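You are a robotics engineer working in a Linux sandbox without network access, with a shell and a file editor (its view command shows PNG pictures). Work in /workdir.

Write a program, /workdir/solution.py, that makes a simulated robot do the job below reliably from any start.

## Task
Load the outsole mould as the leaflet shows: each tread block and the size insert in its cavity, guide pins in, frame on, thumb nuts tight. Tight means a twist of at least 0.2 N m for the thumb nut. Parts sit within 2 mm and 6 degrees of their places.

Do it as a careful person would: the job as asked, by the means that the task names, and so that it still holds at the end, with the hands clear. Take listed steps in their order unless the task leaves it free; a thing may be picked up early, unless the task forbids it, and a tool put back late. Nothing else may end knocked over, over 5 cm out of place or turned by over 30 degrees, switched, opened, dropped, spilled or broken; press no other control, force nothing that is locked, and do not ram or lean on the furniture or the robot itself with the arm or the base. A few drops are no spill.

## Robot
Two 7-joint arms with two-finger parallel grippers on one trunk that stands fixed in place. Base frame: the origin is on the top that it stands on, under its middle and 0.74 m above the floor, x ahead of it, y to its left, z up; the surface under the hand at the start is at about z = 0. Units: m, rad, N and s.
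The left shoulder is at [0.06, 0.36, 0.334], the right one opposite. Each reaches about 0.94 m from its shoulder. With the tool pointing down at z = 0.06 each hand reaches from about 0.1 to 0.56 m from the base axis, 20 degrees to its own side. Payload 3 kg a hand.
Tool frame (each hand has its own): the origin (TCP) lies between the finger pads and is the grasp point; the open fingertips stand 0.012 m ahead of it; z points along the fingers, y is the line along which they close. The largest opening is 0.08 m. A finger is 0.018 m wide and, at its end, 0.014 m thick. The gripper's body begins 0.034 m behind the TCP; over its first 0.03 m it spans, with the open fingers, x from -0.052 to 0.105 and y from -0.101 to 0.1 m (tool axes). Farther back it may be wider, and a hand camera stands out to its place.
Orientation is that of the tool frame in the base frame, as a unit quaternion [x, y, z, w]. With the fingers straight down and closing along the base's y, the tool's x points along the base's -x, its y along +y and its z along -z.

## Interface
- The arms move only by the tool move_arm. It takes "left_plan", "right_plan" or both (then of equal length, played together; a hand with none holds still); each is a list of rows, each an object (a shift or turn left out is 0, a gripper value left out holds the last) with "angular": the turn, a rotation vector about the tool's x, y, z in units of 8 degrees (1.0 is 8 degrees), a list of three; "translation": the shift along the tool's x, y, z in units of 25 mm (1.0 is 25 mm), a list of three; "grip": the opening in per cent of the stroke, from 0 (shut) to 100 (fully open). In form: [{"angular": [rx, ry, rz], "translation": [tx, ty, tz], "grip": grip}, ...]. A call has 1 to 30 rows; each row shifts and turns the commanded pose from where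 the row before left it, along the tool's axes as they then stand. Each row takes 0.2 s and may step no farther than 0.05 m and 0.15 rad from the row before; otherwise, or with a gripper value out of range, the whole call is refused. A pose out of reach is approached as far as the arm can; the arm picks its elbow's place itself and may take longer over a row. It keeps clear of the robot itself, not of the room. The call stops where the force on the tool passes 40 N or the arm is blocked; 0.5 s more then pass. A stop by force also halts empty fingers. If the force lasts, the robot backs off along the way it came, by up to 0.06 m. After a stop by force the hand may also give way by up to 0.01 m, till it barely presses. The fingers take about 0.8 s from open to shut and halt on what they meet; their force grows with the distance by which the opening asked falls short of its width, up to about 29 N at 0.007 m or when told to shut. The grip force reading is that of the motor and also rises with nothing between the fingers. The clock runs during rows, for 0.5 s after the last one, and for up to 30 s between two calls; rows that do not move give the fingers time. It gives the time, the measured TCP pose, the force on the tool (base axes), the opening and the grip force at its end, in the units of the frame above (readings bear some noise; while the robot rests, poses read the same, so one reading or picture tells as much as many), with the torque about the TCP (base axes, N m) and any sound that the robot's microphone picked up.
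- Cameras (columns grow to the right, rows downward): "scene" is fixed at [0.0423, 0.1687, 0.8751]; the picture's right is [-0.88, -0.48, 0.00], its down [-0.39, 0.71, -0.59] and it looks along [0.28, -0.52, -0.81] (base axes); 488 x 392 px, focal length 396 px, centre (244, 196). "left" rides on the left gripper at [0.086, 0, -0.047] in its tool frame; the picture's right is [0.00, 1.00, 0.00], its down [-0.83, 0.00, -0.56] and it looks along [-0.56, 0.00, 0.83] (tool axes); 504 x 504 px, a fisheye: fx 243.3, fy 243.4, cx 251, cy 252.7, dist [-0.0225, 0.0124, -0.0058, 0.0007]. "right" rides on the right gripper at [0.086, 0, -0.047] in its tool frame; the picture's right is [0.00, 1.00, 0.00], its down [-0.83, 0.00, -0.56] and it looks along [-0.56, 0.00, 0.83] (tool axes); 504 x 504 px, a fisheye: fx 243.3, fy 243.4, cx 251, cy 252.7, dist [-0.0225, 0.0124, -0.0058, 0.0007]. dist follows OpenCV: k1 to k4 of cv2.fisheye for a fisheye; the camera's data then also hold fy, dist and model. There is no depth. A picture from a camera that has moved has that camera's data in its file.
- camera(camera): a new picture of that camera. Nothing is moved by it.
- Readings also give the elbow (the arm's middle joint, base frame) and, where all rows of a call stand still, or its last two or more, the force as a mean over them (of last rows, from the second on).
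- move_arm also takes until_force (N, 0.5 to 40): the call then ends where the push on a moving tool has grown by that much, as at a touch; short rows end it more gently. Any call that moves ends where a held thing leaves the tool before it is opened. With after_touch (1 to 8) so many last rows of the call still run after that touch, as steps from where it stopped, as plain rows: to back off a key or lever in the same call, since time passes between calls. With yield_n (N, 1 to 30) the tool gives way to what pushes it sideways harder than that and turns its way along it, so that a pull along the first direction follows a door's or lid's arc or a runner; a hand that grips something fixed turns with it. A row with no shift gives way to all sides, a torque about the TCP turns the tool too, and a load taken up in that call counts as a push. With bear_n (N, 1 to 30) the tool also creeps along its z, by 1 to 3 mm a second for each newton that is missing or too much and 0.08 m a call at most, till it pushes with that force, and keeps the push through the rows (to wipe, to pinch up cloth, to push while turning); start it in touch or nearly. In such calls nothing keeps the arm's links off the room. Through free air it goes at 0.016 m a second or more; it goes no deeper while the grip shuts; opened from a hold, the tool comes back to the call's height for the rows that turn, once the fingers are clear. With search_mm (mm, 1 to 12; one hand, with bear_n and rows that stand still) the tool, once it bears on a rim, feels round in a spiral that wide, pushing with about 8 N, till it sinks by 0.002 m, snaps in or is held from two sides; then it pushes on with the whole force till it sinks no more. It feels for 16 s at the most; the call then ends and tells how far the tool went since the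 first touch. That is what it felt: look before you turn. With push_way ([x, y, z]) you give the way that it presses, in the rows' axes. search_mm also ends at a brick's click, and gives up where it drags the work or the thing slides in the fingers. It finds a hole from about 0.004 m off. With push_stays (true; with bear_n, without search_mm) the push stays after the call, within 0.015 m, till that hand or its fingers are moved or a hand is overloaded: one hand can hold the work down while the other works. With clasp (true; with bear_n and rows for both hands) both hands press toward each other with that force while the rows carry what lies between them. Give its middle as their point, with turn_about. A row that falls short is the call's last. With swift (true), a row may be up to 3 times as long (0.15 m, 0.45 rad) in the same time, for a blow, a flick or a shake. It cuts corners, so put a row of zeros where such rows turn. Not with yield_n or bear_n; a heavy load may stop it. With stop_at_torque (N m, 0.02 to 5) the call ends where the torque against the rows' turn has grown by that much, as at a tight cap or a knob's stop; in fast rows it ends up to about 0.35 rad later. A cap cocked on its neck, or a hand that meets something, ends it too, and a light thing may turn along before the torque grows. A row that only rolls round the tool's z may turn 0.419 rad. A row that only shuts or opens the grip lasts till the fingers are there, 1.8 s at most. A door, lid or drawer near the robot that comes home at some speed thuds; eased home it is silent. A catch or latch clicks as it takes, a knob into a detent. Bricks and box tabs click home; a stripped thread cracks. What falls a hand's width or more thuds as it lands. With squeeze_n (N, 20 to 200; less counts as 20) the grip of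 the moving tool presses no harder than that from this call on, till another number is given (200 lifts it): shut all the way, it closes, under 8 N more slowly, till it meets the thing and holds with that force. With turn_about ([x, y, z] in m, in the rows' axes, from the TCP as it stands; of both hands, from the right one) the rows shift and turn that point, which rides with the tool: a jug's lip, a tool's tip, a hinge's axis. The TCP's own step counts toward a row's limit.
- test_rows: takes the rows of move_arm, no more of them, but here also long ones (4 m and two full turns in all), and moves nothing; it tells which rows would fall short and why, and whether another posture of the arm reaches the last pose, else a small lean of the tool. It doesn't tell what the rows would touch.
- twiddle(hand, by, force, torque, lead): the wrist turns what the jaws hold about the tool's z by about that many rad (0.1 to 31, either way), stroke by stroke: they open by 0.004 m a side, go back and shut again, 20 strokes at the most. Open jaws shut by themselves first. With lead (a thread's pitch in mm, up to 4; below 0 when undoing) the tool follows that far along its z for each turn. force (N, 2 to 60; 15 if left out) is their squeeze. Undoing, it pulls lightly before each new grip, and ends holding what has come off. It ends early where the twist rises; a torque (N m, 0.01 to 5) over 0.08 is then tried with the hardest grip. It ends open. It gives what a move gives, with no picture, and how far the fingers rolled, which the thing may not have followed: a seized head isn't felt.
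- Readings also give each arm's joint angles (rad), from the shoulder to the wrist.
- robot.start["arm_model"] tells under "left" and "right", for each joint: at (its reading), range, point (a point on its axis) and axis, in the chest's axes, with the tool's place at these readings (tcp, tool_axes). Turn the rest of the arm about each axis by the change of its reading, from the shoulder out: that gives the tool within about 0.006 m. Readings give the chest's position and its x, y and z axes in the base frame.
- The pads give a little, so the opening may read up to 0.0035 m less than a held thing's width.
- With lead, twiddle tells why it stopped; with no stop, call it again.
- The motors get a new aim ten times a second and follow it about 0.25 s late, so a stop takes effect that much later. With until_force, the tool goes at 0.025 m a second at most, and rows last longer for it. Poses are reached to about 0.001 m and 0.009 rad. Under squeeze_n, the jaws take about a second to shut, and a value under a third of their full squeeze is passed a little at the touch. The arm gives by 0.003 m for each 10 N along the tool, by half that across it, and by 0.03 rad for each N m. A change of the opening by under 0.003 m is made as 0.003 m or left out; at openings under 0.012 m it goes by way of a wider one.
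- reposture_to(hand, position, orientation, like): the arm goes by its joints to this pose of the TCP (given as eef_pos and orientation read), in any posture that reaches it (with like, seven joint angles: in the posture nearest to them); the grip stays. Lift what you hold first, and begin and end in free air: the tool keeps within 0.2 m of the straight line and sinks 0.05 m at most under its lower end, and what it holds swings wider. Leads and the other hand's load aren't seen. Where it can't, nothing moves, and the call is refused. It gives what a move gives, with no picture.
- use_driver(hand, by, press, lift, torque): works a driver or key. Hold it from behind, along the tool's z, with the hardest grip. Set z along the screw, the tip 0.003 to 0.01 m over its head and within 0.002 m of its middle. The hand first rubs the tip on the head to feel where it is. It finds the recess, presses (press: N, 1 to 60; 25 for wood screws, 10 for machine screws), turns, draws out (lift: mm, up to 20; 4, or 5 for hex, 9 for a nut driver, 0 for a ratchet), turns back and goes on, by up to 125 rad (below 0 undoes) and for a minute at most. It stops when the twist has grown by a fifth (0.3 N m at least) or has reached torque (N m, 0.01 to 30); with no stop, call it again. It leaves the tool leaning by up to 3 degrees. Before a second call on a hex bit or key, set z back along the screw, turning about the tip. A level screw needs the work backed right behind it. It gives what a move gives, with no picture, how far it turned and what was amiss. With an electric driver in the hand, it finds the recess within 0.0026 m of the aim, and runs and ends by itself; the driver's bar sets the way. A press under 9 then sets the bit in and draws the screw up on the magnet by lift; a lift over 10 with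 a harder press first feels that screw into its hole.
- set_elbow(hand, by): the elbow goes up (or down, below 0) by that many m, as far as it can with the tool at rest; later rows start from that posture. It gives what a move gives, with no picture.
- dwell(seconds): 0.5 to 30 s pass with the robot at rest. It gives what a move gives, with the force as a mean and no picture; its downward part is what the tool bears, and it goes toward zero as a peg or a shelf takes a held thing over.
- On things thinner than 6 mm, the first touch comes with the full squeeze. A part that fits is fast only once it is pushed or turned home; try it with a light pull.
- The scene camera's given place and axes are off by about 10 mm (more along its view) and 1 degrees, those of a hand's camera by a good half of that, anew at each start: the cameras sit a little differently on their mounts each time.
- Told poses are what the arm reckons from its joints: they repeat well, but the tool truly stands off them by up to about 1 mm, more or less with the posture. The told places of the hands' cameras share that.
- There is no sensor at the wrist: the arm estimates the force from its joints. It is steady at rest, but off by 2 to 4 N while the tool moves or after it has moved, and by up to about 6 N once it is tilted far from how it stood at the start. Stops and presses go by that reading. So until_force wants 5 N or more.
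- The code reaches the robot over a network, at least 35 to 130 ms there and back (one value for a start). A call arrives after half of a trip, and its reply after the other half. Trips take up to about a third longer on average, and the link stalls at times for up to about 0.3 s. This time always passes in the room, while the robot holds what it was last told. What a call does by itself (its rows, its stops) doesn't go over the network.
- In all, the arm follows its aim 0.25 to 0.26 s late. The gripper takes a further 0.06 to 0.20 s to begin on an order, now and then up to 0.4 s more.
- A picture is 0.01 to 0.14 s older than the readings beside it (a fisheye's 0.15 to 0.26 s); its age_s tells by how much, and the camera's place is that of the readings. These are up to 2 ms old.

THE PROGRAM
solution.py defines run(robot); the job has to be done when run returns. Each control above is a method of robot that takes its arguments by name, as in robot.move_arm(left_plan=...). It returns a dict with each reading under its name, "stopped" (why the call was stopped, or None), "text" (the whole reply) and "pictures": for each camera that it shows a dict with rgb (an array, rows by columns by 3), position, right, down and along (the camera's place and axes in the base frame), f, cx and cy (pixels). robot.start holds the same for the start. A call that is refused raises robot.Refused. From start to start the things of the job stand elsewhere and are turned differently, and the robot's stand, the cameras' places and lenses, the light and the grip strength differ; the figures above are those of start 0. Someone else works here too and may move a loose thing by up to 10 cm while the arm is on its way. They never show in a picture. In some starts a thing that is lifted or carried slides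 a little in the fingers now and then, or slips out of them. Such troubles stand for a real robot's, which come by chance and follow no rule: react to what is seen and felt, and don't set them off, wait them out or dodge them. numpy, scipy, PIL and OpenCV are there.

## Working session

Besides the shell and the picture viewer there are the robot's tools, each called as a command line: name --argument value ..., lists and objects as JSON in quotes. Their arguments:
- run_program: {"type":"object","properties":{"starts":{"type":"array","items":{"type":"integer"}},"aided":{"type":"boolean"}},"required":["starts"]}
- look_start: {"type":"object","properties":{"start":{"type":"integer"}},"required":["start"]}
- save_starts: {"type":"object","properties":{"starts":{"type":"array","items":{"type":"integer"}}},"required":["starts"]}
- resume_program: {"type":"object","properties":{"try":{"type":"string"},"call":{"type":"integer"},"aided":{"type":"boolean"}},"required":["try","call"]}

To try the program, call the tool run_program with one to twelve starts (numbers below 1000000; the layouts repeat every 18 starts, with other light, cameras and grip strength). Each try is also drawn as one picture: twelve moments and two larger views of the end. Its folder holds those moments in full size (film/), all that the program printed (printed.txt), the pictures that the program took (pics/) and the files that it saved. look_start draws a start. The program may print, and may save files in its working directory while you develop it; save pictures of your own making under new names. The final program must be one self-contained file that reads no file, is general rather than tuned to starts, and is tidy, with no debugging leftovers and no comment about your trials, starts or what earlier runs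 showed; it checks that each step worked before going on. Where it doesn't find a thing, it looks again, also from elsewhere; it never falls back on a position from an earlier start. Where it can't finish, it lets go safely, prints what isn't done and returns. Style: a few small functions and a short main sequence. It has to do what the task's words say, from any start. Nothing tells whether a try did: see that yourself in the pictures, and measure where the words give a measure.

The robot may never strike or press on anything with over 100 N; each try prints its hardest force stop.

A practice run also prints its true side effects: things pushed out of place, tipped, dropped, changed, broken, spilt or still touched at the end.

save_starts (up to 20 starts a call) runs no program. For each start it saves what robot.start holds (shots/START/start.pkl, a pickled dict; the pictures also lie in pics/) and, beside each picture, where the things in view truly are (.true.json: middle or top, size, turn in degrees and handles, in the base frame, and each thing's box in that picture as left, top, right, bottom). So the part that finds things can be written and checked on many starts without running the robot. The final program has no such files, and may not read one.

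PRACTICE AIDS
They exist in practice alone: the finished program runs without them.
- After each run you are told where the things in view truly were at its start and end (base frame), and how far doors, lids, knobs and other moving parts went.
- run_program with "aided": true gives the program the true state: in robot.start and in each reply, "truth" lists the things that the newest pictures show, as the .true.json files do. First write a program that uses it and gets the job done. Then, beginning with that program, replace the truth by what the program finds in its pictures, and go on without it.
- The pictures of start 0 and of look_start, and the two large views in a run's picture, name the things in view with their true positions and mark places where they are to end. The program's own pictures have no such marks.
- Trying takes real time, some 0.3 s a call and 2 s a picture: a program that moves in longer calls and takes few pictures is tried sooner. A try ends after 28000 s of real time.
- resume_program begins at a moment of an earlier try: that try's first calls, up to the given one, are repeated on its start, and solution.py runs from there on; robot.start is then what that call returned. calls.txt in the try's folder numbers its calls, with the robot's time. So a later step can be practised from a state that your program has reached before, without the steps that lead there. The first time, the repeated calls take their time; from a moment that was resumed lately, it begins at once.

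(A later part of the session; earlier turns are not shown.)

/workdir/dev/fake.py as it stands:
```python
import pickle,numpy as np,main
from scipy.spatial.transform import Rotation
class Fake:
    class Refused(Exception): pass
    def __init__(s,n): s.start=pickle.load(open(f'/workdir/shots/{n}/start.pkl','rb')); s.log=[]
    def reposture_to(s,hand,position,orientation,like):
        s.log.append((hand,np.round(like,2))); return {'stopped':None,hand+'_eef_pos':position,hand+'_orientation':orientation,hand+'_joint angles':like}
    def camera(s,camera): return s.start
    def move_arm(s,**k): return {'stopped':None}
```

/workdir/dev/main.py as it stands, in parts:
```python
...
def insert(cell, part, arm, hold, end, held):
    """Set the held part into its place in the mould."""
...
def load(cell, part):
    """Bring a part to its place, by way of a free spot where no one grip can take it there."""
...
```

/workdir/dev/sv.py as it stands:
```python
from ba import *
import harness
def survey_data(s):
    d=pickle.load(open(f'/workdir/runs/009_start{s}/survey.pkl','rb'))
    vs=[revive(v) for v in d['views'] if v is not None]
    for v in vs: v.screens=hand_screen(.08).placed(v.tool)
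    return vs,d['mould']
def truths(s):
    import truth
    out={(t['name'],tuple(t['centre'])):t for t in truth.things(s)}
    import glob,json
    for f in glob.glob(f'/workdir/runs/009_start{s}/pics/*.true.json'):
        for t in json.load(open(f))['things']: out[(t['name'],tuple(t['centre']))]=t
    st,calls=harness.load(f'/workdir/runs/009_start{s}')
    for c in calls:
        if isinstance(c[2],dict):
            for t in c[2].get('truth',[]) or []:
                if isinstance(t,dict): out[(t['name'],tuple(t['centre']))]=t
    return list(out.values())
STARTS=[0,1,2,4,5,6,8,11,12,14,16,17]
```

```bash
cd /workdir && cat src/h_moves.py src/i_frame.py src/y_debug.py src/z_main.py; cat dev/harness.py
```

```text
# ---------------------------------------------------------------- picking up and setting down

def confirm(cell, part, at, view):
    """The exact pose of a part that a close view should show at a pose; notes it if it lies otherwise."""
    middle = apply(at, part.solid.centre)
    view = view.behind(cell.pieces(part), middle, 0.04)
    if upright(at) and not part.round:
        share, T, seen = recognise(cell.kin(part.colour), middle + (10 * MM - part.solid.centre[2]) * Z, view)[0]
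    else:
        shifts = np.array([(x, y, 0) for x in range(-5, 6) for y in range(-5, 6)]) * MM
        slack = (3, 3, 0.7, 0.5, 0.5, 0) if upright(at) else (3, 3, 0.7, 3, 3, 6)
        (T, share), seen = settle(part, trace(part.solid, at, [view], shifts)[1], [view], slack), part
    print(f'   confirm {seen.name} {share:.2f}', fmt(inv(at) @ T), truth_of(part, T))  #DBG
    part.lose()
    if share > (0.45 if part.round else 0.6):
        assign(cell, seen, T)
    if part.pose is None or np.any(np.greater(apart(at, T), (0.004, 6))):
        raise Trouble("it is not where it was seen")
    return T


def release(arm, gap, hover):
    arm.grip(gap)
    arm.move(shift(z=LIFT) @ arm.aim, hover, rest=2)


def take(cell, part, arm, hold, begin):
    """Grip a part and lift it; gives its pose in the tool's frame."""
    cell.use(arm)
    arm.travel(begin.posture)
    if arm.gap < hold.width + SPREAD - 2 * MM:
        arm.grip(hold.width + SPREAD)
    at = confirm(cell, part, begin.at, arm.look())
    T = at @ hold.tool
    blocked = arm.move(shift(z=LIFT) @ T, rest=2, gap=hold.width + SPREAD) or arm.move(T, step=0.004, until_force=7)
    width = 0 if blocked else arm.grip(0)
    print(f'   grip {width * 1000:.1f} of {hold.width * 1000:.1f}', fmt(inv(T) @ arm.tool))  #DBG
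    part.lose()
    if not max(0.6 * hold.width, 4 * MM) < width < hold.width + 4 * MM:
        release(arm, hold.width + SPREAD, begin.hover)
        raise Trouble("it is not between the fingers")
    held = inv(arm.tool) @ at
    held[1, 3] = inv(hold.tool)[1, 3]
    arm.load = apply(held, part.solid.corners[::3])
    arm.move(shift(z=LIFT) @ T, begin.hover)
    return held


def in_hand(part, held, view):
    """The held part's pose in the tool's frame as the view shows it."""
    T, share = fit(part.solid, view.tool @ held, [view], (2, 0.7, 1, 1, 4, 1), about=inv(held))
    print(f'   in hand {share:.2f}', fmt(inv(view.tool) @ T @ inv(held)), truth_of(part, view.tool @ held))  #DBG
    return held


def mould_in(cell, view):
    """How the mould seems displaced in this view, which makes up for small errors of the arm."""
    base = cell.frame if cell.frame.done else Part("mould", None, MOULD, (0, 0, 0), PLATE, 0)
    view = copy.copy(view)
    view.screens = view.screens + [piece for part in cell.parts if part.done and part is not base
                                   for piece in part.bulk.placed(part.pose)]
    T, share = fit(base.solid, cell.mould @ base.place, [view], (1.5, 1.5, 1, 0.2, 0.2, 0.5), (3, 2, 1.5))
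    print(f'   mould {share:.2f}', fmt(inv(cell.mould @ base.place) @ T))  #DBG
    return T @ inv(cell.mould @ base.place) if share > 0.4 else np.eye(4)


def line_up(cell, part, arm, end, held):
    """Bring the held part above its place; gives that place as the arm reckons it and the part's pose in the hand."""
    arm.travel(end.posture)
    view = arm.look()
    held = in_hand(part, held, view)
    view.screens = view.screens + part.solid.placed(view.tool @ held)
    return mould_in(cell, view) @ end.at, held


def seated(cell, part, goal, view):
    """Whether a view shows the part in its place."""
    view = view.behind(cell.pieces(part), goal[:3, 3], 0.04)
    share = settle(part, goal, [view], (0.6, 0.6, 0.5, 0.7, 0.7, 0.7), reaches=(2, 1.5))[1]
    T, other = settle(part, shift(z=2 * MM) @ goal, [view], (1.5, 1.5, 3, 6, 6, 2))
    print(f'   seated {share:.2f} other {other:.2f}', fmt(inv(goal) @ T), truth_of(part, goal))  #DBG
    return share > 0.45 and (share > other - 0.1 or np.all(np.less(apart(goal, T), (1.5 * MM, 4))))


def finish(cell, part, arm, hold, end, goal):
    """Let go of a part in its place and check it."""
    release(arm, hold.width + SPREAD, end.hover)
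    part.pose = end.at
    if not seated(cell, part, goal, arm.look()):
        part.lose()
        raise Trouble("it does not sit in its place")
    part.done = True


def insert(cell, part, arm, hold, end, held):
    """Set the held part into its place in the mould."""
    goal, held = line_up(cell, part, arm, end, held)
    T = goal @ inv(held)
    arm.move(shift(z=LIFT) @ T, shift(z=PLATE_TOP - part.place[2, 3] + 3 * MM) @ T, step=0.02)
    stopped = arm.move(shift(z=-2 * MM) @ T, step=0.002, until_force=18)
    print('   down', stopped, fmt(inv(goal) @ arm.tool @ held), arm.reading('force'), truth_of(part, goal))  #DBG
    finish(cell, part, arm, hold, end, goal)


def set_aside(cell, part, arm, hold, end, held):
    """Set the held part down on the table."""
    arm.travel(end.posture)
    T = end.at @ inv(held)
    arm.move(shift(z=LIFT) @ T, shift(z=6 * MM) @ T)
    arm.move(T, step=0.002, until_force=6)
    release(arm, hold.width + SPREAD, end.hover)
    part.pose = level(end.at) if slant(end.at) < 30 else end.at
    if not upright(part.pose):
        part.lose()


PITCH, THREAD, TIGHT = 1.3 * MM, 8 * MM, 0.3


def screw_on(cell, part, arm, hold, end, held):
    """Set the held nut on its stud and turn it, stroke by stroke, till it is tight."""
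    goal, held = line_up(cell, part, arm, end, held)
    arm.move(shift(z=LIFT) @ goal @ inv(held), shift(z=THREAD + 4 * MM) @ goal @ inv(held), step=0.02)
    arm.move(shift(z=THREAD - 1.5 * MM) @ goal @ inv(held), step=0.001, until_force=10)
    print('   down', fmt(inv(goal) @ arm.tool @ held), arm.reading('force'), truth_of(part, goal))  #DBG

    def stroke(start, stop, tool, **options):
        height = max(THREAD - 1.5 * MM - PITCH * turned / 360, 0)
        angles = np.linspace(start, stop, int(np.ceil(abs(stop - start) / 15)) + 1)
        return arm.move(*(shift(z=height) @ goal @ turn(Z, -angle) @ tool for angle in angles), **options)

    turned, tight, tool = 0, 0, inv(held)
    while turned < 9 * 360 and tight < 2:
        stopped = stroke(0, end.sweep, tool, stop_at_torque=TIGHT)
        angle = (30 - heading(inv(goal) @ arm.tool @ inv(tool))) % 360 - 30
        print(f'   stroke {turned:.0f} +{angle:.0f}', stopped, round(arm.gap * 1000, 1), arm.reading('force'), arm.reading('ft_torque'), fmt(inv(arm.aim) @ arm.tool))  #DBG
        if turned == 0:
            T = arm.aim
            print('   pull', arm.move(shift(z=5 * MM) @ T, step=0.001, until_force=6), fmt(inv(T) @ arm.tool), arm.reading('force'))  #DBG
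            arm.move(T)
        turned, tight, tool = turned + angle, (tight + 1) * stopped, hold.tool
        arm.grip(hold.width + SPREAD)
        stroke(angle, 0, tool)
        if tight < 2:
            arm.grip(0)
    finish(cell, part, arm, hold, end, goal)


def find(cell, part):
    """Look for a part, first round where it was last, then all over the table."""
    for point in [part.last] * (part.last is not None) + [apply(cell.mould, np.array([u, v, 0])) for u, v in LOOKOUTS]:
        if part.pose is None:
            view = cell.peek(point * [1, 1, 0], 0.25)
            clear_up(cell, notice(cell, [view] if view else []), [part])
    if part.pose is None:
        raise Trouble("it is not to be seen")


def shift_part(cell, part, ways):
    """Move a part one step on: to its place if one of the ways can take it there, else to a free spot."""
    plan = ways and upright(part.pose) and direct_plan(cell, part, part.pose, ways, ways[0][0] + 2.5)
    put = set_aside if not plan else screw_on if part in cell.nuts else insert
    plan = plan or relay_plan(cell, part, ways)
    if not plan:
        raise Trouble("it is out of reach")
    arm, hold, begin, end = plan
    print('  ', put.__name__, arm.name, 'tilt', round(slant(begin.at @ hold.tool @ DOWN)), round(slant(end.at @ hold.tool @ DOWN)), 'slant', round(slant(begin.at)), round(slant(end.at)), 'width', round(hold.width * 1000), f'{begin.cost:.1f} {end.cost:.1f}', end.sweep or '')  #DBG
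    try:
        put(cell, part, arm, hold, end, take(cell, part, arm, hold, begin))
    except Slip as slip:
        part.lose(slip.where)
        print('   SLIP at', (slip.where * 1000).round(), 'call', REC.n)  #DBG
        arm.move(shift(z=0.03) @ arm.aim)
        raise


def load(cell, part):
    """Bring a part to its place, by way of a free spot where no one grip can take it there."""
    for _ in range(6):
        mark(cell, part.name)  #DBG
        try:
            find(cell, part)
            if part is cell.frame:
                load_frame(cell)
            else:
                shift_part(cell, part, finishes(cell, part))
        except Trouble as trouble:
            print(f"{part.name}: {trouble}")
            if "reach" in str(trouble) or "to be seen" in str(trouble): return  #DBG
        if part.done:
            return


def clear_mould(cell):
    """Take loose parts off the mould."""
    for part in cell.parts:
        if part.pose is not None and not part.done and part is not cell.frame:
            if (abs(apply(inv(cell.mould), part.middle)[:2]) < (0.16, 0.075)).all():
                mark(cell, part.name + ' off the mould')  #DBG
                try:
                    shift_part(cell, part, ())
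                except Trouble as trouble:
                    print(f"{part.name}: {trouble}")


# ---------------------------------------------------------------- the frame, carried with both hands

END_RAILS = [(-141.7, 0.1, 1.5), (141.5, 4.5, 1.5)]
RAIL_WIDTH, CARRY_HEIGHT, FRAME_DROPS = 27 * MM, 0.062, (3.5 * MM, 13.5 * MM)


def move_both(cell, targets, step=0.02, rest=0, **options):
    """Move both tools straight to their targets, in step with each other; tells whether something stopped them."""
    count = max(len(rows_between(arm.aim, T, step)) for arm, T in zip(cell.arms, targets))
    plans = {f"{arm.name}_plan": rows_between(arm.aim, T, step, count) + [{}] * rest for arm, T in zip(cell.arms, targets)}
    for arm, T in zip(cell.arms, targets):
        arm.aim = T
    return bool(cell.call("move_arm", **plans, **options)["stopped"])


def grip_both(cell, gap):
    cell.call("move_arm", **{f"{arm.name}_plan": [{"grip": 100 * gap / STROKE}] for arm in cell.arms})


def frame_way(start, goal):
    """The frame's poses from where it is lifted to above its place."""
    first, last = level(start, max(CARRY_HEIGHT, start[2, 3] + 0.02)), level(goal, CARRY_HEIGHT)
    six = as_six(inv(first) @ last)
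    return [first @ nudge(six * share) for share in np.linspace(0, 1, 5 + int(abs(six[5]) / 0.2))]


def frame_plan(cell):
    """For each arm, the tool's pose on its end of the frame and its posture above that end."""
    start, goal = cell.frame.pose, cell.mould @ cell.frame.place
    way = [shift(z=0.07) @ start, start, *frame_way(start, goal), shift(z=0.01) @ goal]
    tools = [[(shift(*np.multiply(rail, MM) + 9 * MM * np.sin(np.radians(tilt)) * Z) @ hand_pose((0, 0, 0), yaw, tilt)
               @ shift(z=-0.012), tilt / 40) for yaw in (90, 270) for tilt in (0, 15, 28)] for rail in END_RAILS]
    best = (np.inf,)
    for (tool, poor), (other, other_poor) in itertools.product(*tools):
        if poor + other_poor < best[0] and min(cell.clearance(start @ T, RAIL_WIDTH + SPREAD, cell.frame) for T in (tool, other)) > 0:
            cost, path = cell.arms[0].postures_for([T @ tool for T in way])
            if path is not None:
                other_cost, other_path = cell.arms[1].postures_for([T @ other for T in way], path)
                if other_path is not None:
                    best = cheapest(best, (cost + other_cost + poor + other_poor, (tool, other), (path[0], other_path[0])))
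    print('   frame plan', best[0], [(round(heading(T)), round(slant(T @ DOWN))) for T in best[1]] if len(best) > 1 else None)  #DBG
    return best[1:]


def load_frame(cell):
    frame = cell.frame
    plan = frame_plan(cell)
    if not plan:
        raise Trouble('it is out of reach')
    tools, postures = plan
    cell.use(cell.arms[0])
    for arm, q in zip(cell.arms, postures):
        arm.travel(q)
    grip_both(cell, RAIL_WIDTH + SPREAD)
    fits = [fit(FRAME, frame.pose, [arm.look()], (3, 3, 0.5, 0.3, 0.3, 1)) for arm in cell.arms]
    for T, share in fits:  #DBG
        print(f'   frame {share:.2f}', fmt(inv(frame.pose) @ T))  #DBG
    grips = [T @ tool for (T, _), tool in zip(fits, tools)]
    move_both(cell, [shift(z=LIFT) @ T for T in grips])
    move_both(cell, grips, step=0.004, until_force=7)
    grip_both(cell, 0)
    print('   gaps', [arm.gap for arm in cell.arms], [arm.reading('force') for arm in cell.arms])  #DBG
    tools = [inv(frame.pose) @ T for T in grips]
    goal = cell.mould @ frame.place
    way = frame_way(frame.pose, goal)
    for T in way:
        move_both(cell, [T @ tool for tool in tools], rest=2 * (T is way[-1]))
        print('   way', [arm.gap for arm in cell.arms], [arm.reading('force') for arm in cell.arms], [fmt(inv(arm.aim) @ arm.tool) for arm in cell.arms])  #DBG
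    for arm, tool in zip(cell.arms, tools):
        view = arm.look()
        T, share = fit(FRAME, view.tool @ inv(tool), [view], (2, 2, 1, 2, 1, 1), about=tool)
        print(f'   in hand {share:.2f}', fmt(inv(goal) @ T), truth_of(frame, T))  #DBG
    low = [shift(z=drop) @ goal @ tool for tool, drop in zip(tools, FRAME_DROPS)]
    move_both(cell, [shift(z=0.031) @ goal @ tool for tool in tools])
    stopped = move_both(cell, [shift(z=FRAME_DROPS[1]) @ goal @ tool for tool in tools], step=0.0015, until_force=8)
    print('   down', stopped, [fmt(inv(goal) @ arm.tool @ inv(tool)) for arm, tool in zip(cell.arms, tools)], [arm.reading('force') for arm in cell.arms])  #DBG
    slope = goal @ shift(END_RAILS[1][0] * MM, 0, FRAME_DROPS[1]) @ turn(Y, -2) @ shift(-END_RAILS[1][0] * MM)
    stopped = move_both(cell, [slope @ tool for tool in tools], step=0.0015, until_force=8)
    print('   down', stopped, [fmt(inv(goal) @ arm.tool @ inv(tool)) for arm, tool in zip(cell.arms, tools)], [arm.reading('force') for arm in cell.arms])  #DBG
    for arm in cell.arms:
        arm.grip(RAIL_WIDTH + 6 * MM)
    move_both(cell, [shift(z=0.08) @ arm.aim for arm in cell.arms], rest=2)
    for arm in cell.arms:
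        T, share = fit(FRAME, goal, [arm.look()], (1, 1, 3, 3, 3, 1))
        print(f'   seated {share:.2f}', fmt(inv(goal) @ T), truth_of(frame, goal))  #DBG
    frame.pose, frame.done = goal, True
def fmt(T):  #DBG
    s = as_six(T)  #DBG
    return '[%.1f %.1f %.1f | %.1f %.1f %.1f]' % (*s[:3] * 1000, *np.degrees(s[3:]))  #DBG
def truth_of(part, T):  #DBG
    things = [t for t in REC.truth or [] if isinstance(t, dict)]  #DBG
    if not things: return ''  #DBG
    c = apply(T, part.solid.centre)  #DBG
    t = min(things, key=lambda t: np.linalg.norm(c - t['centre']))  #DBG
    if np.linalg.norm(c - t['centre']) > 0.03: return 'TRUE none'  #DBG
    return 'TRUE %s yaw %.0f tilt %s' % (((t['centre'] - c) * 1000).round(1), (t['yaw'] - heading(T) + 180) % 360 - 180, t['tilt'])  #DBG
def mark(cell, text):  #DBG
    import harness  #DBG
    print(text, 'call', REC.n, 't', round(REC.clock))  #DBG
    harness.checkpoint(REC, cell)  #DBG


def carry_on(cell):
    clear_mould(cell)
    for part in cell.parts:
        if not part.done:
            load(cell, part)
    mark(cell, 'end')  #DBG
    for arm in cell.arms:
        arm.travel(arm.rest)
    print("not done:", [part.name for part in cell.parts if not part.done])


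def run(robot):
    cell = Cell(robot)
    find_mould(cell)
    for arm in cell.arms[::-1]:
        calibrate(cell, arm)
    clear_up(cell, notice(cell, survey(cell)), cell.fillings + cell.nuts)
    carry_on(cell)
import pickle,time,shutil,traceback,sys
import numpy as np
class Rec:
    def __init__(s,robot):
        s._r=robot; s.start=robot.start; s.Refused=robot.Refused; s._f=open('calls.pkl','wb'); pickle.dump(robot.start,s._f); s.n=0; s.real=0; s.states={}; s.dir='.'; s.truth=robot.start.get('truth'); s.clock=0
    def __getattr__(s,name):
        def f(**kw):
            t=time.time(); s.n+=1
            try: o=getattr(s._r,name)(**kw)
            except s.Refused as e:
                pickle.dump((name,kw,str(e)),s._f); print('   REFUSED',s.n,name,e); raise
            finally: s.real+=time.time()-t
            pickle.dump((name,kw,dict(o)),s._f); s._f.flush()
            if 'truth' in o: s.truth=o['truth']
            s.clock=o.get('clock',s.clock)
            return o
        return f
def state_of(cell):
    return dict(mould=cell.mould,leaflet=cell.leaflet,active=cell.active.name,parts={p.name:{k:v for k,v in vars(p).items() if k in('pose','done','last')} for p in cell.parts},
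                arms={a.name:dict(mount=a.mount,aim=a.aim) for a in cell.arms})
def restore(cell,s):
    cell.mould,cell.leaflet=s['mould'],s['leaflet']
    for p in cell.parts: vars(p).update(s['parts'][p.name])
    for a in cell.arms:
        vars(a).update(s['arms'][a.name])
        if a.name==s['active']: cell.active=a
def checkpoint(rec,cell):
    rec.states[rec.n]=state_of(cell); pickle.dump(rec.states,open(rec.dir+'/states.pkl','wb'))
def resumed(robot,r,main):
    d,n=open('/workdir/dev/resume.txt').read().split()[:2]; n=int(n); d='/workdir/runs/'+d
    st,calls=load(d); now=dict(robot.start); r.start=st; r._f.seek(0); r._f.truncate(); pickle.dump(st,r._f)
    for c in calls[:n]: pickle.dump(c,r._f)
    r.n=n; cell=main.Cell(r)
    for c in calls[:n]:
        if c[0]!='camera' and isinstance(c[2],dict): cell.readings.update(c[2])
    cell.readings.update(now); old=pickle.load(open(d+'/states.pkl','rb')); r.states={k:v for k,v in old.items() if k<=n}; restore(cell,old[n]); main.carry_on(cell)
def run(robot):
    shutil.copy('/workdir/dev/main.py','main_used.py')
    import main
    np.set_printoptions(precision=2,suppress=True,linewidth=200)
    r=Rec(robot); t=time.time(); main.REC=r
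    out=sys.stdout; sys.stdout=open('log.txt','w',buffering=1)
    try: main.run(r) if robot.start.get('clock',1)==0 else resumed(robot,r,main)
    except Exception: traceback.print_exc(file=sys.stdout)
    finally:
        sys.stdout.close(); sys.stdout=out
        print(''.join(open('log.txt').readlines()[-2:])[-300:],'real %.0f s, in calls %.0f s'%(time.time()-t,r.real))
class Refused(Exception): pass
class Done(BaseException): pass
def load(d):
    f=open(d+'/calls.pkl','rb'); start=pickle.load(f); calls=[]
    while True:
        try: calls.append(pickle.load(f))
        except Exception: return start,calls
class Replay:
    Refused=Refused
    def __init__(s,d,upto=10**9): s.start,s.calls=load(d); s.n=0; s.states={}; s.dir=d; s.upto=upto; s.truth=s.start.get('truth'); s.clock=0
    def __getattr__(s,name):
        def f(**kw):
            if s.n>=min(len(s.calls),s.upto): raise Done()
            nm,k,o=s.calls[s.n]; s.n+=1
            if nm!=name: print('replay diverged at',s.n,nm,name); raise Done()
            if isinstance(o,str): raise Refused(o)
            s.truth=o.get('truth',s.truth); s.clock=o.get('clock',s.clock); return o
        return f
```

```bash
cd /workdir && for s in 0 1 2 5 6 8 11 12; do echo "== $s: takes $(grep -c '  grip' runs/019_start$s/log.txt) slips $(grep -c SLIP runs/019_start$s/log.txt) lines $(wc -l < runs/019_start$s/log.txt)"; done; cut -c1-170 runs/019_start0/log.txt | head -150
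```

```text
== 0: takes 21 slips 0 lines 272
== 1: takes 18 slips 0 lines 405
== 2: takes 16 slips 0 lines 338
== 5: takes 26 slips 5 lines 267
== 6: takes 20 slips 0 lines 238
== 8: takes 20 slips 0 lines 239
== 11: takes 27 slips 3 lines 244
== 12: takes 24 slips 2 lines 359
   view 0 0.85
   view 90 0.89
   view 180 0.87
   view -90 0.91
right 4 mount [ -1.2   4.1   1.4  -0.7  -0.1   8.2  -4.9   2.8 -11.8] rms 0.52
mould [ 244.7  -349.25] -90.07410577809418
   view 0 0.86
   view 90 0.97
   view 180 0
   view -90 0.81
left 3 mount [ 0.3  6.3 -3.5  8.9  0.6 18.5  1.9 -0.7 -4.8] rms 0.24
mould [ 244.04 -351.14] -90.34878749596918
frame 0.92 [ -2.43 173.46  11.68   1.02  -1.43   6.85] leaflet [ 23.57 355.41   0.     0.     0.    -4.03]
   noticed near waist block 0.89 [-282. -104.   10.]
   noticed near breast block 0.88 [ 300. -180.   10.]
   noticed far ball block 0.88 [-231.   -6.   10.]
   noticed far breast block 0.87 [-202. -131.   10.]
   noticed far front block 0.86 [307. -47.  10.]
   noticed near ball block 0.85 [334. 100.  10.]
   noticed far waist block 0.85 [-334.  284.   10.]
   noticed near front block 0.84 [ 165. -163.   10.]
   noticed far heel block 0.83 [291. 327.  10.]
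   noticed near heel block 0.83 [-245.  129.   10.]
   noticed size insert 0.82 [-260.   65.    8.]
   noticed toe block 0.73 [222. 139.  10.]
   examined far thumb nut 0.63 slant 4 [-202.   -64.4    7.9] 3
   examined near thumb nut 0.65 slant 91 [320.5  49.7  13.8] 3
size insert call 50 t 99
   insert left tilt 22 22 slant 0 0 width 22 0.4 0.8 
   confirm size insert 0.85 [-1.9 -0.9 -0.1 | 0.0 0.0 1.8] TRUE [ 0.8 -0.6  0.1] yaw 1 tilt 0
   grip 21.4 of 22.0 [-0.4 0.0 -0.1 | -0.1 -0.4 0.1]
   in hand 0.64 [1.0 -0.7 0.1 | 0.1 1.3 -0.3] TRUE [ 1.8  0.6 -1.5] yaw 0 tilt 3
   mould 0.82 [-0.8 0.7 0.1 | 0.0 -0.5 0.2]
   down False [0.3 -0.6 1.3 | -0.2 -0.0 0.2] [-2.8  0.8  6.5] TRUE [0.1 0.2 0.2] yaw 0 tilt 2
   seated 0.80 other 0.81 [0.3 0.3 0.6 | 0.2 -0.4 -0.2] TRUE [0.1 0.2 0.2] yaw 0 tilt 0
far heel block call 66 t 125
   insert right tilt 22 22 slant 0 0 width 10 0.4 1.4 
   confirm far heel block 0.71 [-1.2 -1.1 -0.4 | -0.0 0.1 -0.3] TRUE [0.9 1.3 0.4] yaw -0 tilt 0
   grip 9.2 of 10.0 [0.1 -0.5 -0.2 | 0.1 -0.0 -0.0]
   in hand 0.45 [0.8 -0.1 0.3 | -0.0 -1.1 0.1] TRUE [ 0.4 -3.7 -1.5] yaw 0 tilt 4
   mould 0.77 [-2.0 0.6 0.3 | 0.1 -0.1 0.3]
   down True [-0.6 0.8 4.0 | -0.1 -0.1 0.0] [ 1.7 -0.2  1.6] TRUE [-0.1 -2.7  2.9] yaw 0 tilt 11
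   seated 0.52 other 0.56 [-0.0 0.3 3.0 | 0.2 -0.4 0.6] TRUE [-0.1 -2.7  2.9] yaw 1 tilt 12
far breast block call 84 t 159
   insert left tilt 0 0 slant 0 0 width 10 0.6 0.9 
   confirm far breast block 0.84 [0.7 0.6 -0.3 | 0.0 0.0 0.2] TRUE [0.2 1.3 0.3] yaw 0 tilt 0
   grip 9.5 of 10.0 [-0.7 -0.2 -0.1 | 0.0 -0.0 0.4]
   in hand 0.66 [0.3 0.3 0.3 | -0.4 -0.1 0.5] TRUE [ 0.  1. -0.] yaw 0 tilt 0
   mould 0.84 [-0.8 0.0 -0.2 | 0.1 -0.0 0.2]
   down False [0.4 -0.1 -0.0 | -0.1 0.1 0.2] [-1.2  2.5  6. ] TRUE [0.1 0.2 0.3] yaw 0 tilt 0
   seated 0.80 other 0.83 [-0.5 -0.6 0.7 | 0.2 2.4 -0.2] TRUE [0.1 0.2 0.3] yaw 0 tilt 0
near heel block call 101 t 189
   insert left tilt 12 12 slant 0 0 width 10 0.4 0.7 
   confirm near heel block 0.83 [1.4 -0.3 -0.2 | -0.0 0.0 -0.1] TRUE [0.5 1.1 0.2] yaw 0 tilt 0
   grip 9.5 of 10.0 [-0.1 0.2 -0.2 | 0.2 -0.1 0.0]
   in hand 0.56 [0.6 -0.4 0.3 | 0.2 0.6 -0.1] TRUE [ 0.3  2.8 -0.7] yaw -2 tilt 1
   mould 0.68 [-0.0 0.1 0.7 | 0.1 -0.1 0.0]
   down True [0.1 0.6 0.6 | 0.0 0.1 -0.1] [-1.2  1.3  7. ] TRUE [0.2 2.  0.5] yaw -2 tilt 1
   seated 0.76 other 0.70 [-0.4 -0.9 0.4 | -2.2 1.5 -0.3] TRUE [ 0.2  2.  -0.5] yaw -1 tilt 0
near breast block call 114 t 207
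   set_aside right tilt 15 15 slant 0 0 width 16 0.5 0.4 
   confirm near breast block 0.82 [0.4 0.9 -0.3 | 0.0 0.0 0.1] TRUE [ 0.3 -1.4  0.3] yaw 0 tilt 0
   grip 15.0 of 16.0 [-0.1 0.5 -0.5 | -0.1 -0.2 0.1]
near breast block call 129 t 244
   insert left tilt 12 12 slant 0 0 width 16 0.3 1.0 
   confirm near breast block 0.81 [-0.8 -1.4 -0.2 | 0.1 -0.0 -0.3] TRUE [0.1 1.5 0.2] yaw 0 tilt 0
   grip 15.0 of 16.0 [-0.3 0.0 -0.2 | -0.1 -0.1 0.2]
   in hand 0.54 [0.3 0.2 -0.2 | -0.0 -1.6 -0.1] TRUE [ 1.3 -0.2  1.2] yaw -0 tilt 1
   mould 0.75 [-0.3 0.1 0.5 | 0.1 -0.4 0.2]
   down False [0.4 0.6 -0.3 | 0.1 -0.2 0.2] [0.4 0.9 6.5] TRUE [ 0.4 -1.4  0.1] yaw 0 tilt 1
   seated 0.72 other 0.75 [0.4 0.5 0.6 | 2.2 0.7 0.0] TRUE [ 0.4 -0.4  0.1] yaw 0 tilt 0
far waist block call 146 t 271
   insert left tilt 22 22 slant 0 0 width 16 0.4 0.8 
   confirm far waist block 0.85 [-0.7 -1.1 -0.1 | 0.1 0.0 -0.7] TRUE [-0.4  0.3  0.1] yaw 1 tilt 0
   grip 15.0 of 16.0 [-0.2 -0.2 -0.6 | -0.0 0.1 -0.0]
   in hand 0.46 [0.4 -0.0 -0.5 | -0.1 -1.6 0.2] TRUE [2.2 1.  0.1] yaw 0 tilt 0
   mould 0.83 [-0.3 -0.7 0.5 | 0.1 -0.5 0.2]
   down False [0.2 0.9 -0.9 | 0.1 -0.1 0.3] [1.8 2.3 4.4] TRUE [ 2.3  0.6 -0.7] yaw 0 tilt 1
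   seated 0.74 other 0.79 [0.3 0.8 -0.4 | 0.7 -0.8 0.1] TRUE [ 1.3  0.6 -0.7] yaw 0 tilt 0
far ball block call 161 t 293
   insert left tilt 22 22 slant 0 0 width 10 0.3 1.2 
   confirm far ball block 0.85 [-1.1 -0.9 -0.4 | 0.0 0.1 -0.2] TRUE [-0.  -0.   0.4] yaw 0 tilt 0
   grip 9.2 of 10.0 [0.0 -0.1 -0.2 | -0.0 -0.0 -0.2]
   in hand 0.61 [-0.1 0.4 0.2 | -0.5 -2.1 -0.2] TRUE [0.7 1.5 0.2] yaw 0 tilt 0
   mould 0.84 [0.0 0.4 0.3 | 0.2 0.0 0.1]
   down False [-0.3 0.9 -0.9 | 0.1 0.1 0.2] [0.9 2.5 3.6] TRUE [ 1.5  1.2 -0.4] yaw 0 tilt 0
   seated 0.66 other 0.73 [-0.5 -0.0 0.5 | 0.7 2.2 0.4] TRUE [ 1.5  1.2 -0.4] yaw 0 tilt 0
near waist block call 176 t 316
   insert right tilt 12 12 slant 0 0 width 16 1.4 2.1 
   confirm near waist block 0.84 [-0.2 1.1 -1.1 | 0.3 0.1 0.9] TRUE [0.6 1.4 1.1] yaw -0 tilt 0
   grip 15.0 of 16.0 [0.0 -0.3 -0.0 | -0.0 0.1 0.3]
   REFUSED 187 reposture_to it found no way there; nothing moved
   REFUSED 188 reposture_to it found no way there; nothing moved
   REFUSED 190 reposture_to it found no way there; nothing moved
   REFUSED 192 reposture_to it found no way there; nothing moved
near waist block: the right arm finds no way
near waist block call 192 t 340
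near waist block: it is not to be seen
near ball block call 206 t 370
   insert right tilt 12 12 slant 0 0 width 16 0.9 1.9 
   confirm far front block 0.31 [7.6 5.7 0.0 | 0.0 0.0 4.2] TRUE [-2.5 -9.  -0. ] yaw -3 tilt 0
near ball block: it is not where it was seen
near ball block call 210 t 378
   examined near ball block 0.68 slant 126 [-139.2  -57.9  -11.1] 3
near ball block: it is out of reach
far front block call 232 t 412
   insert right tilt 0 0 slant 0 0 width 10 1.1 1.9 
   confirm far front block 0.70 [-0.7 -0.1 -0.1 | -0.0 0.0 -0.4] TRUE [2.1 0.  0.1] yaw 0 tilt 0
   grip 9.5 of 10.0 [-0.3 0.0 -0.2 | 0.1 0.0 -0.0]
   REFUSED 244 reposture_to it found no way there; nothing moved
   REFUSED 245 reposture_to it found no way there; nothing moved
   REFUSED 247 reposture_to it found no way there; nothing moved
   REFUSED 249 reposture_to it found no way there; nothing moved
far front block: the right arm finds no way
far front block call 249 t 466
   noticed near ball block 0.71 [333. 100.  10.]
   REFUSED 253 reposture_to it found no way there; nothing moved
   REFUSED 254 reposture_to it found no way there; nothing moved
   REFUSED 256 reposture_to it found no way there; nothing moved
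   REFUSED 258 reposture_to it found no way there; nothing moved
far front block: the right arm finds no way
far front block call 258 t 479
   REFUSED 264 reposture_to it found no way there; nothing moved
   REFUSED 265 reposture_to it found no way there; nothing moved
   REFUSED 267 reposture_to it found no way there; nothing moved
   REFUSED 269 reposture_to it found no way there; nothing moved
far front block: the right arm finds no way
far front block call 269 t 492
   REFUSED 275 reposture_to it found no way there; nothing moved
   REFUSED 276 reposture_to it found no way there; nothing moved
   REFUSED 278 reposture_to it found no way there; nothing moved
   REFUSED 280 reposture_to it found no way there; nothing moved
far front block: the right arm finds no way
far front block call 280 t 507
   REFUSED 288 reposture_to it found no way there; nothing moved
   REFUSED 289 reposture_to it found no way there; nothing moved
   REFUSED 291 reposture_to it found no way there; nothing moved
   REFUSED 293 reposture_to it found no way there; nothing moved
far front block: the right arm finds no way
far front block call 293 t 526
   REFUSED 297 reposture_to it found no way there; nothing moved
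   REFUSED 298 reposture_to it found no way there; nothing moved
   REFUSED 300 reposture_to it found no way there; nothing moved
   REFUSED 302 reposture_to it found no way there; nothing moved
far front block: the right arm finds no way
near front block call 302 t 538
   insert right tilt 48 48 slant 0 0 width 16 0.5 0.4 
   confirm near front block 0.86 [-0.9 -5.5 -0.4 | -0.0 -0.1 -1.6] TRUE [0.6 0.1 0.4] yaw 1 tilt 0
near front block: it is not where it was seen
near front block call 305 t 543
```

```bash
cd /workdir && for s in 0 1 2 5 6 8 11 12; do echo "== $s refused $(grep -c REFUSED runs/019_start$s/log.txt)"; grep -E '^[a-z ]+: |SLIP' runs/019_start$s/log.txt | cut -c1-90 | uniq -c | head -14; done; grep -h REFUSED runs/019_start*/log.txt | sed 's/REFUSED [0-9]*//' | sort | uniq -c | sort -rn | head
```

```text
== 0 refused 36
      1 near waist block: the right arm finds no way
      1 near waist block: it is not to be seen
      1 near ball block: it is not where it was seen
      1 near ball block: it is out of reach
      6 far front block: the right arm finds no way
      1 near front block: it is not where it was seen
      1 toe block: the right arm finds no way
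      1 toe block: it is not to be seen
      1 toe guide pin: it is not where it was seen
      1 toe guide pin: the right arm finds no way
      1 toe guide pin: it is not to be seen
      6 near thumb nut: it is not between the fingers
      1 not done: ['near waist block', 'near ball block', 'far front block', 'toe block', 'toe gui
== 1 refused 144
      1 size insert: it is not where it was seen
      1 near breast block: it does not sit in its place
      1 near breast block: it is not to be seen
      1 far waist block: it is not between the fingers
      5 far waist block: the right arm finds no way
      6 far ball block: the right arm finds no way
      6 near waist block: the right arm finds no way
      6 near ball block: the right arm finds no way
      6 far front block: the right arm finds no way
      6 near front block: the right arm finds no way
      1 toe block: it is not where it was seen
      1 toe guide pin: the right arm finds no way
      1 toe guide pin: it is not to be seen
      1 frame: it is out of reach
== 2 refused 110
      1 near heel block: it does not sit in its place
      1 near heel block: it is not to be seen
      6 near breast block: the right arm finds no way
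      5 far waist block: the right arm finds no way
      1 near waist block: the right arm finds no way
      1 near waist block: it is not to be seen
      6 near ball block: the right arm finds no way
      1 near front block: the right arm finds no way
      1 near front block: it is not to be seen
      6 toe block: the right arm finds no way
      1 heel guide pin: it does not sit in its place
      1 heel guide pin: it is not to be seen
      1 toe guide pin: the right arm finds no way
      1 toe guide pin: it is not to be seen
== 5 refused 4
      1 far front block: it is not where it was seen
      1 toe block: the right arm finds no way
      1 toe block: it is not to be seen
      1 heel guide pin: it does not sit in its place
      1 heel guide pin: it is not to be seen
      1 far thumb nut: it does not sit in its place
      1    SLIP at [303. -46.  82.] call 434
      1 far thumb nut: it slipped out of the left hand
      1    SLIP at [302. -45.  64.] call 460
      1 far thumb nut: it slipped out of the left hand
      1    SLIP at [310. -38.  88.] call 477
      1 far thumb nut: it slipped out of the left hand
      1    SLIP at [310. -40.  83.] call 495
      1 far thumb nut: it slipped out of the left hand
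== 6 refused 5
      6 far heel block: it is not between the fingers
      1 far waist block: the left arm finds no way
      1 far waist block: it is not to be seen
      1 far ball block: it does not sit in its place
      1 far ball block: it is not to be seen
      1 near waist block: it does not sit in its place
      1 near waist block: it is not to be seen
      2 near ball block: it is not where it was seen
      1 near ball block: it is out of reach
      1 far front block: it does not sit in its place
      1 far front block: it is not to be seen
      1 toe guide pin: it does not sit in its place
      1 toe guide pin: it is not to be seen
      1 near thumb nut: it is out of reach
== 8 refused 0
      1 far heel block: it does not sit in its place
      4 far heel block: it is not where it was seen
      1 far heel block: it is out of reach
      1 near waist block: it is not between the fingers
      1 near ball block: it is not between the fingers
      1 near front block: it does not sit in its place
      1 near front block: it is not to be seen
      2 near thumb nut: it is not where it was seen
      1 near thumb nut: it is out of reach
      1 not done: ['far heel block', 'near front block', 'near thumb nut']
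== 11 refused 4
      1 far thumb nut: it is out of reach
      1 size insert: it is not between the fingers
      1 size insert: it is out of reach
      1 far breast block: it is not where it was seen
      1    SLIP at [305. -79.  98.] call 152
      1 near heel block: it slipped out of the left hand
      1 far waist block: it is not between the fingers
      1    SLIP at [  91. -217.   72.] call 231
      1 far waist block: it slipped out of the left hand
      1 far waist block: it is not between the fingers
      1 far waist block: it is not where it was seen
      1 far waist block: it is not between the fingers
      1 far ball block: it does not sit in its place
      1 far ball block: it is not to be seen
== 12 refused 72
      1 near thumb nut: it is not where it was seen
      6 near breast block: the right arm finds no way
      6 far waist block: the right arm finds no way
      2 near ball block: the right arm finds no way
      1 near ball block: it is not where it was seen
      1 far front block: the right arm finds no way
      1 far front block: it is not where it was seen
      1 far front block: it is not to be seen
      1 near front block: it is not between the fingers
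      5 near front block: it is not where it was seen
      1 toe block: the right arm finds no way
      1 toe block: it is not to be seen
      1 toe guide pin: the right arm finds no way
      1 toe guide pin: it is not to be seen
    375     reposture_to it found no way there; nothing moved
```

```bash
cd /workdir && cat dev/rv.py dev/lay.py && cat > dev/t30.py <<'E'
import sys,glob,pickle; sys.path.insert(0,'/workdir/dev')
import numpy as np, harness, main as m
np.set_printoptions(precision=2,suppress=True,linewidth=220)
rows=[]
for d in sorted(glob.glob('/workdir/runs/01[3-9]_start*')):
    try: st,calls=harness.load(d)
    except Exception: continue
    rd=dict(st)
    for n,(nm,kw,o) in enumerate(calls,1):
        if nm=='reposture_to':
            h=kw['hand']; oth='left' if h=='right' else 'right'
            rows.append(dict(d=d[-12:],n=n,hand=h,q0=np.array(rd[h+'_joint angles']),q1=np.array(kw['like']),qo=np.array(rd[oth+'_joint angles']),ok=not isinstance(o,str),
               got=None if isinstance(o,str) else np.array(o[h+'_joint angles']),dt=None if isinstance(o,str) else o['clock']-rd['clock'],gap=rd[h+'_finger_gap'],full=d,stopped=None if isinstance(o,str) else o['stopped']))
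        if isinstance(o,dict) and nm!='camera': rd.update({k:v for k,v in o.items() if k!='pictures'})
pickle.dump(rows,open('/workdir/dev/swings.pkl','wb'))
print(len(rows),sum(not r['ok'] for r in rows), sum(bool(r['stopped']) for r in rows))
E
OMP_NUM_THREADS=1 python dev/t30.py
```

```text
from ba import *
import harness
def run_views(d):
    """call number -> View (with final mounts), and the last state"""
    d='/workdir/runs/'+d; st,calls=harness.load(d); states=pickle.load(open(d+'/states.pkl','rb')); s=states[min(states)]
    r=harness.Replay(d); cell=Cell(r); harness.restore(cell,s); views={}; truth={}
    for i,(n,k,o) in enumerate(calls,1):
        if isinstance(o,str): continue
        if n=='camera' and k['camera']!='scene':
            arm=cell.arms[k['camera']=='right']; r.n=i-1; views[i]=arm.look(); views[i].arm=arm; views[i].truth=o.get('truth')
        else: cell.readings.update(o)
    return cell,views,states
from sv import *
import fake,truth
SZ={(39,35,'o'):'far heel block',(41,34,'b'):'far breast block',(41,31,'b'):'near heel block',(39,35,'g'):'near breast block',(41,42,'o'):'far waist block',(41,47,'b'):'far ball block',(43,48,'b'):'near waist block',(37,50,'g'):'near ball block',(34,47,'g'):'far front block',(37,42,'b'):'near front block',(28,64,'o'):'toe block',(22,34,'b'):'size insert'}
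def name_of(t): return SZ.get((round(t['size'][0]*1000),round(t['size'][1]*1000),t['name'][0]))
def layout(s):
    tr=truths(s) if s in STARTS else truth.things(s)
    cell=Cell(fake.Fake(s)); cell.mould=shift(.245,truth.Y0[s])@turn(Z,-90); cell.leaflet=cell.mould@shift({0:.027,2:-.021,5:.013}.get(s,0),.353)
    P={p.name:p for p in cell.parts}; nuts=iter(cell.nuts)
    for t in tr:
        p=P.get(name_of(t)) or (next(nuts) if t['name']=='thumb nut' else cell.frame if 'frame' in t['name'] else None)
        if p: p.pose=shift(*t['centre'])@turn(Z,t['yaw'])@turn(X,t['tilt'])@shift(*-p.solid.centre)
    for pin,st in zip(cell.pins,PIN_STANDS): pin.pose=cell.mould@shift(*np.multiply(st,MM))
    return cell
2563 375 18
```

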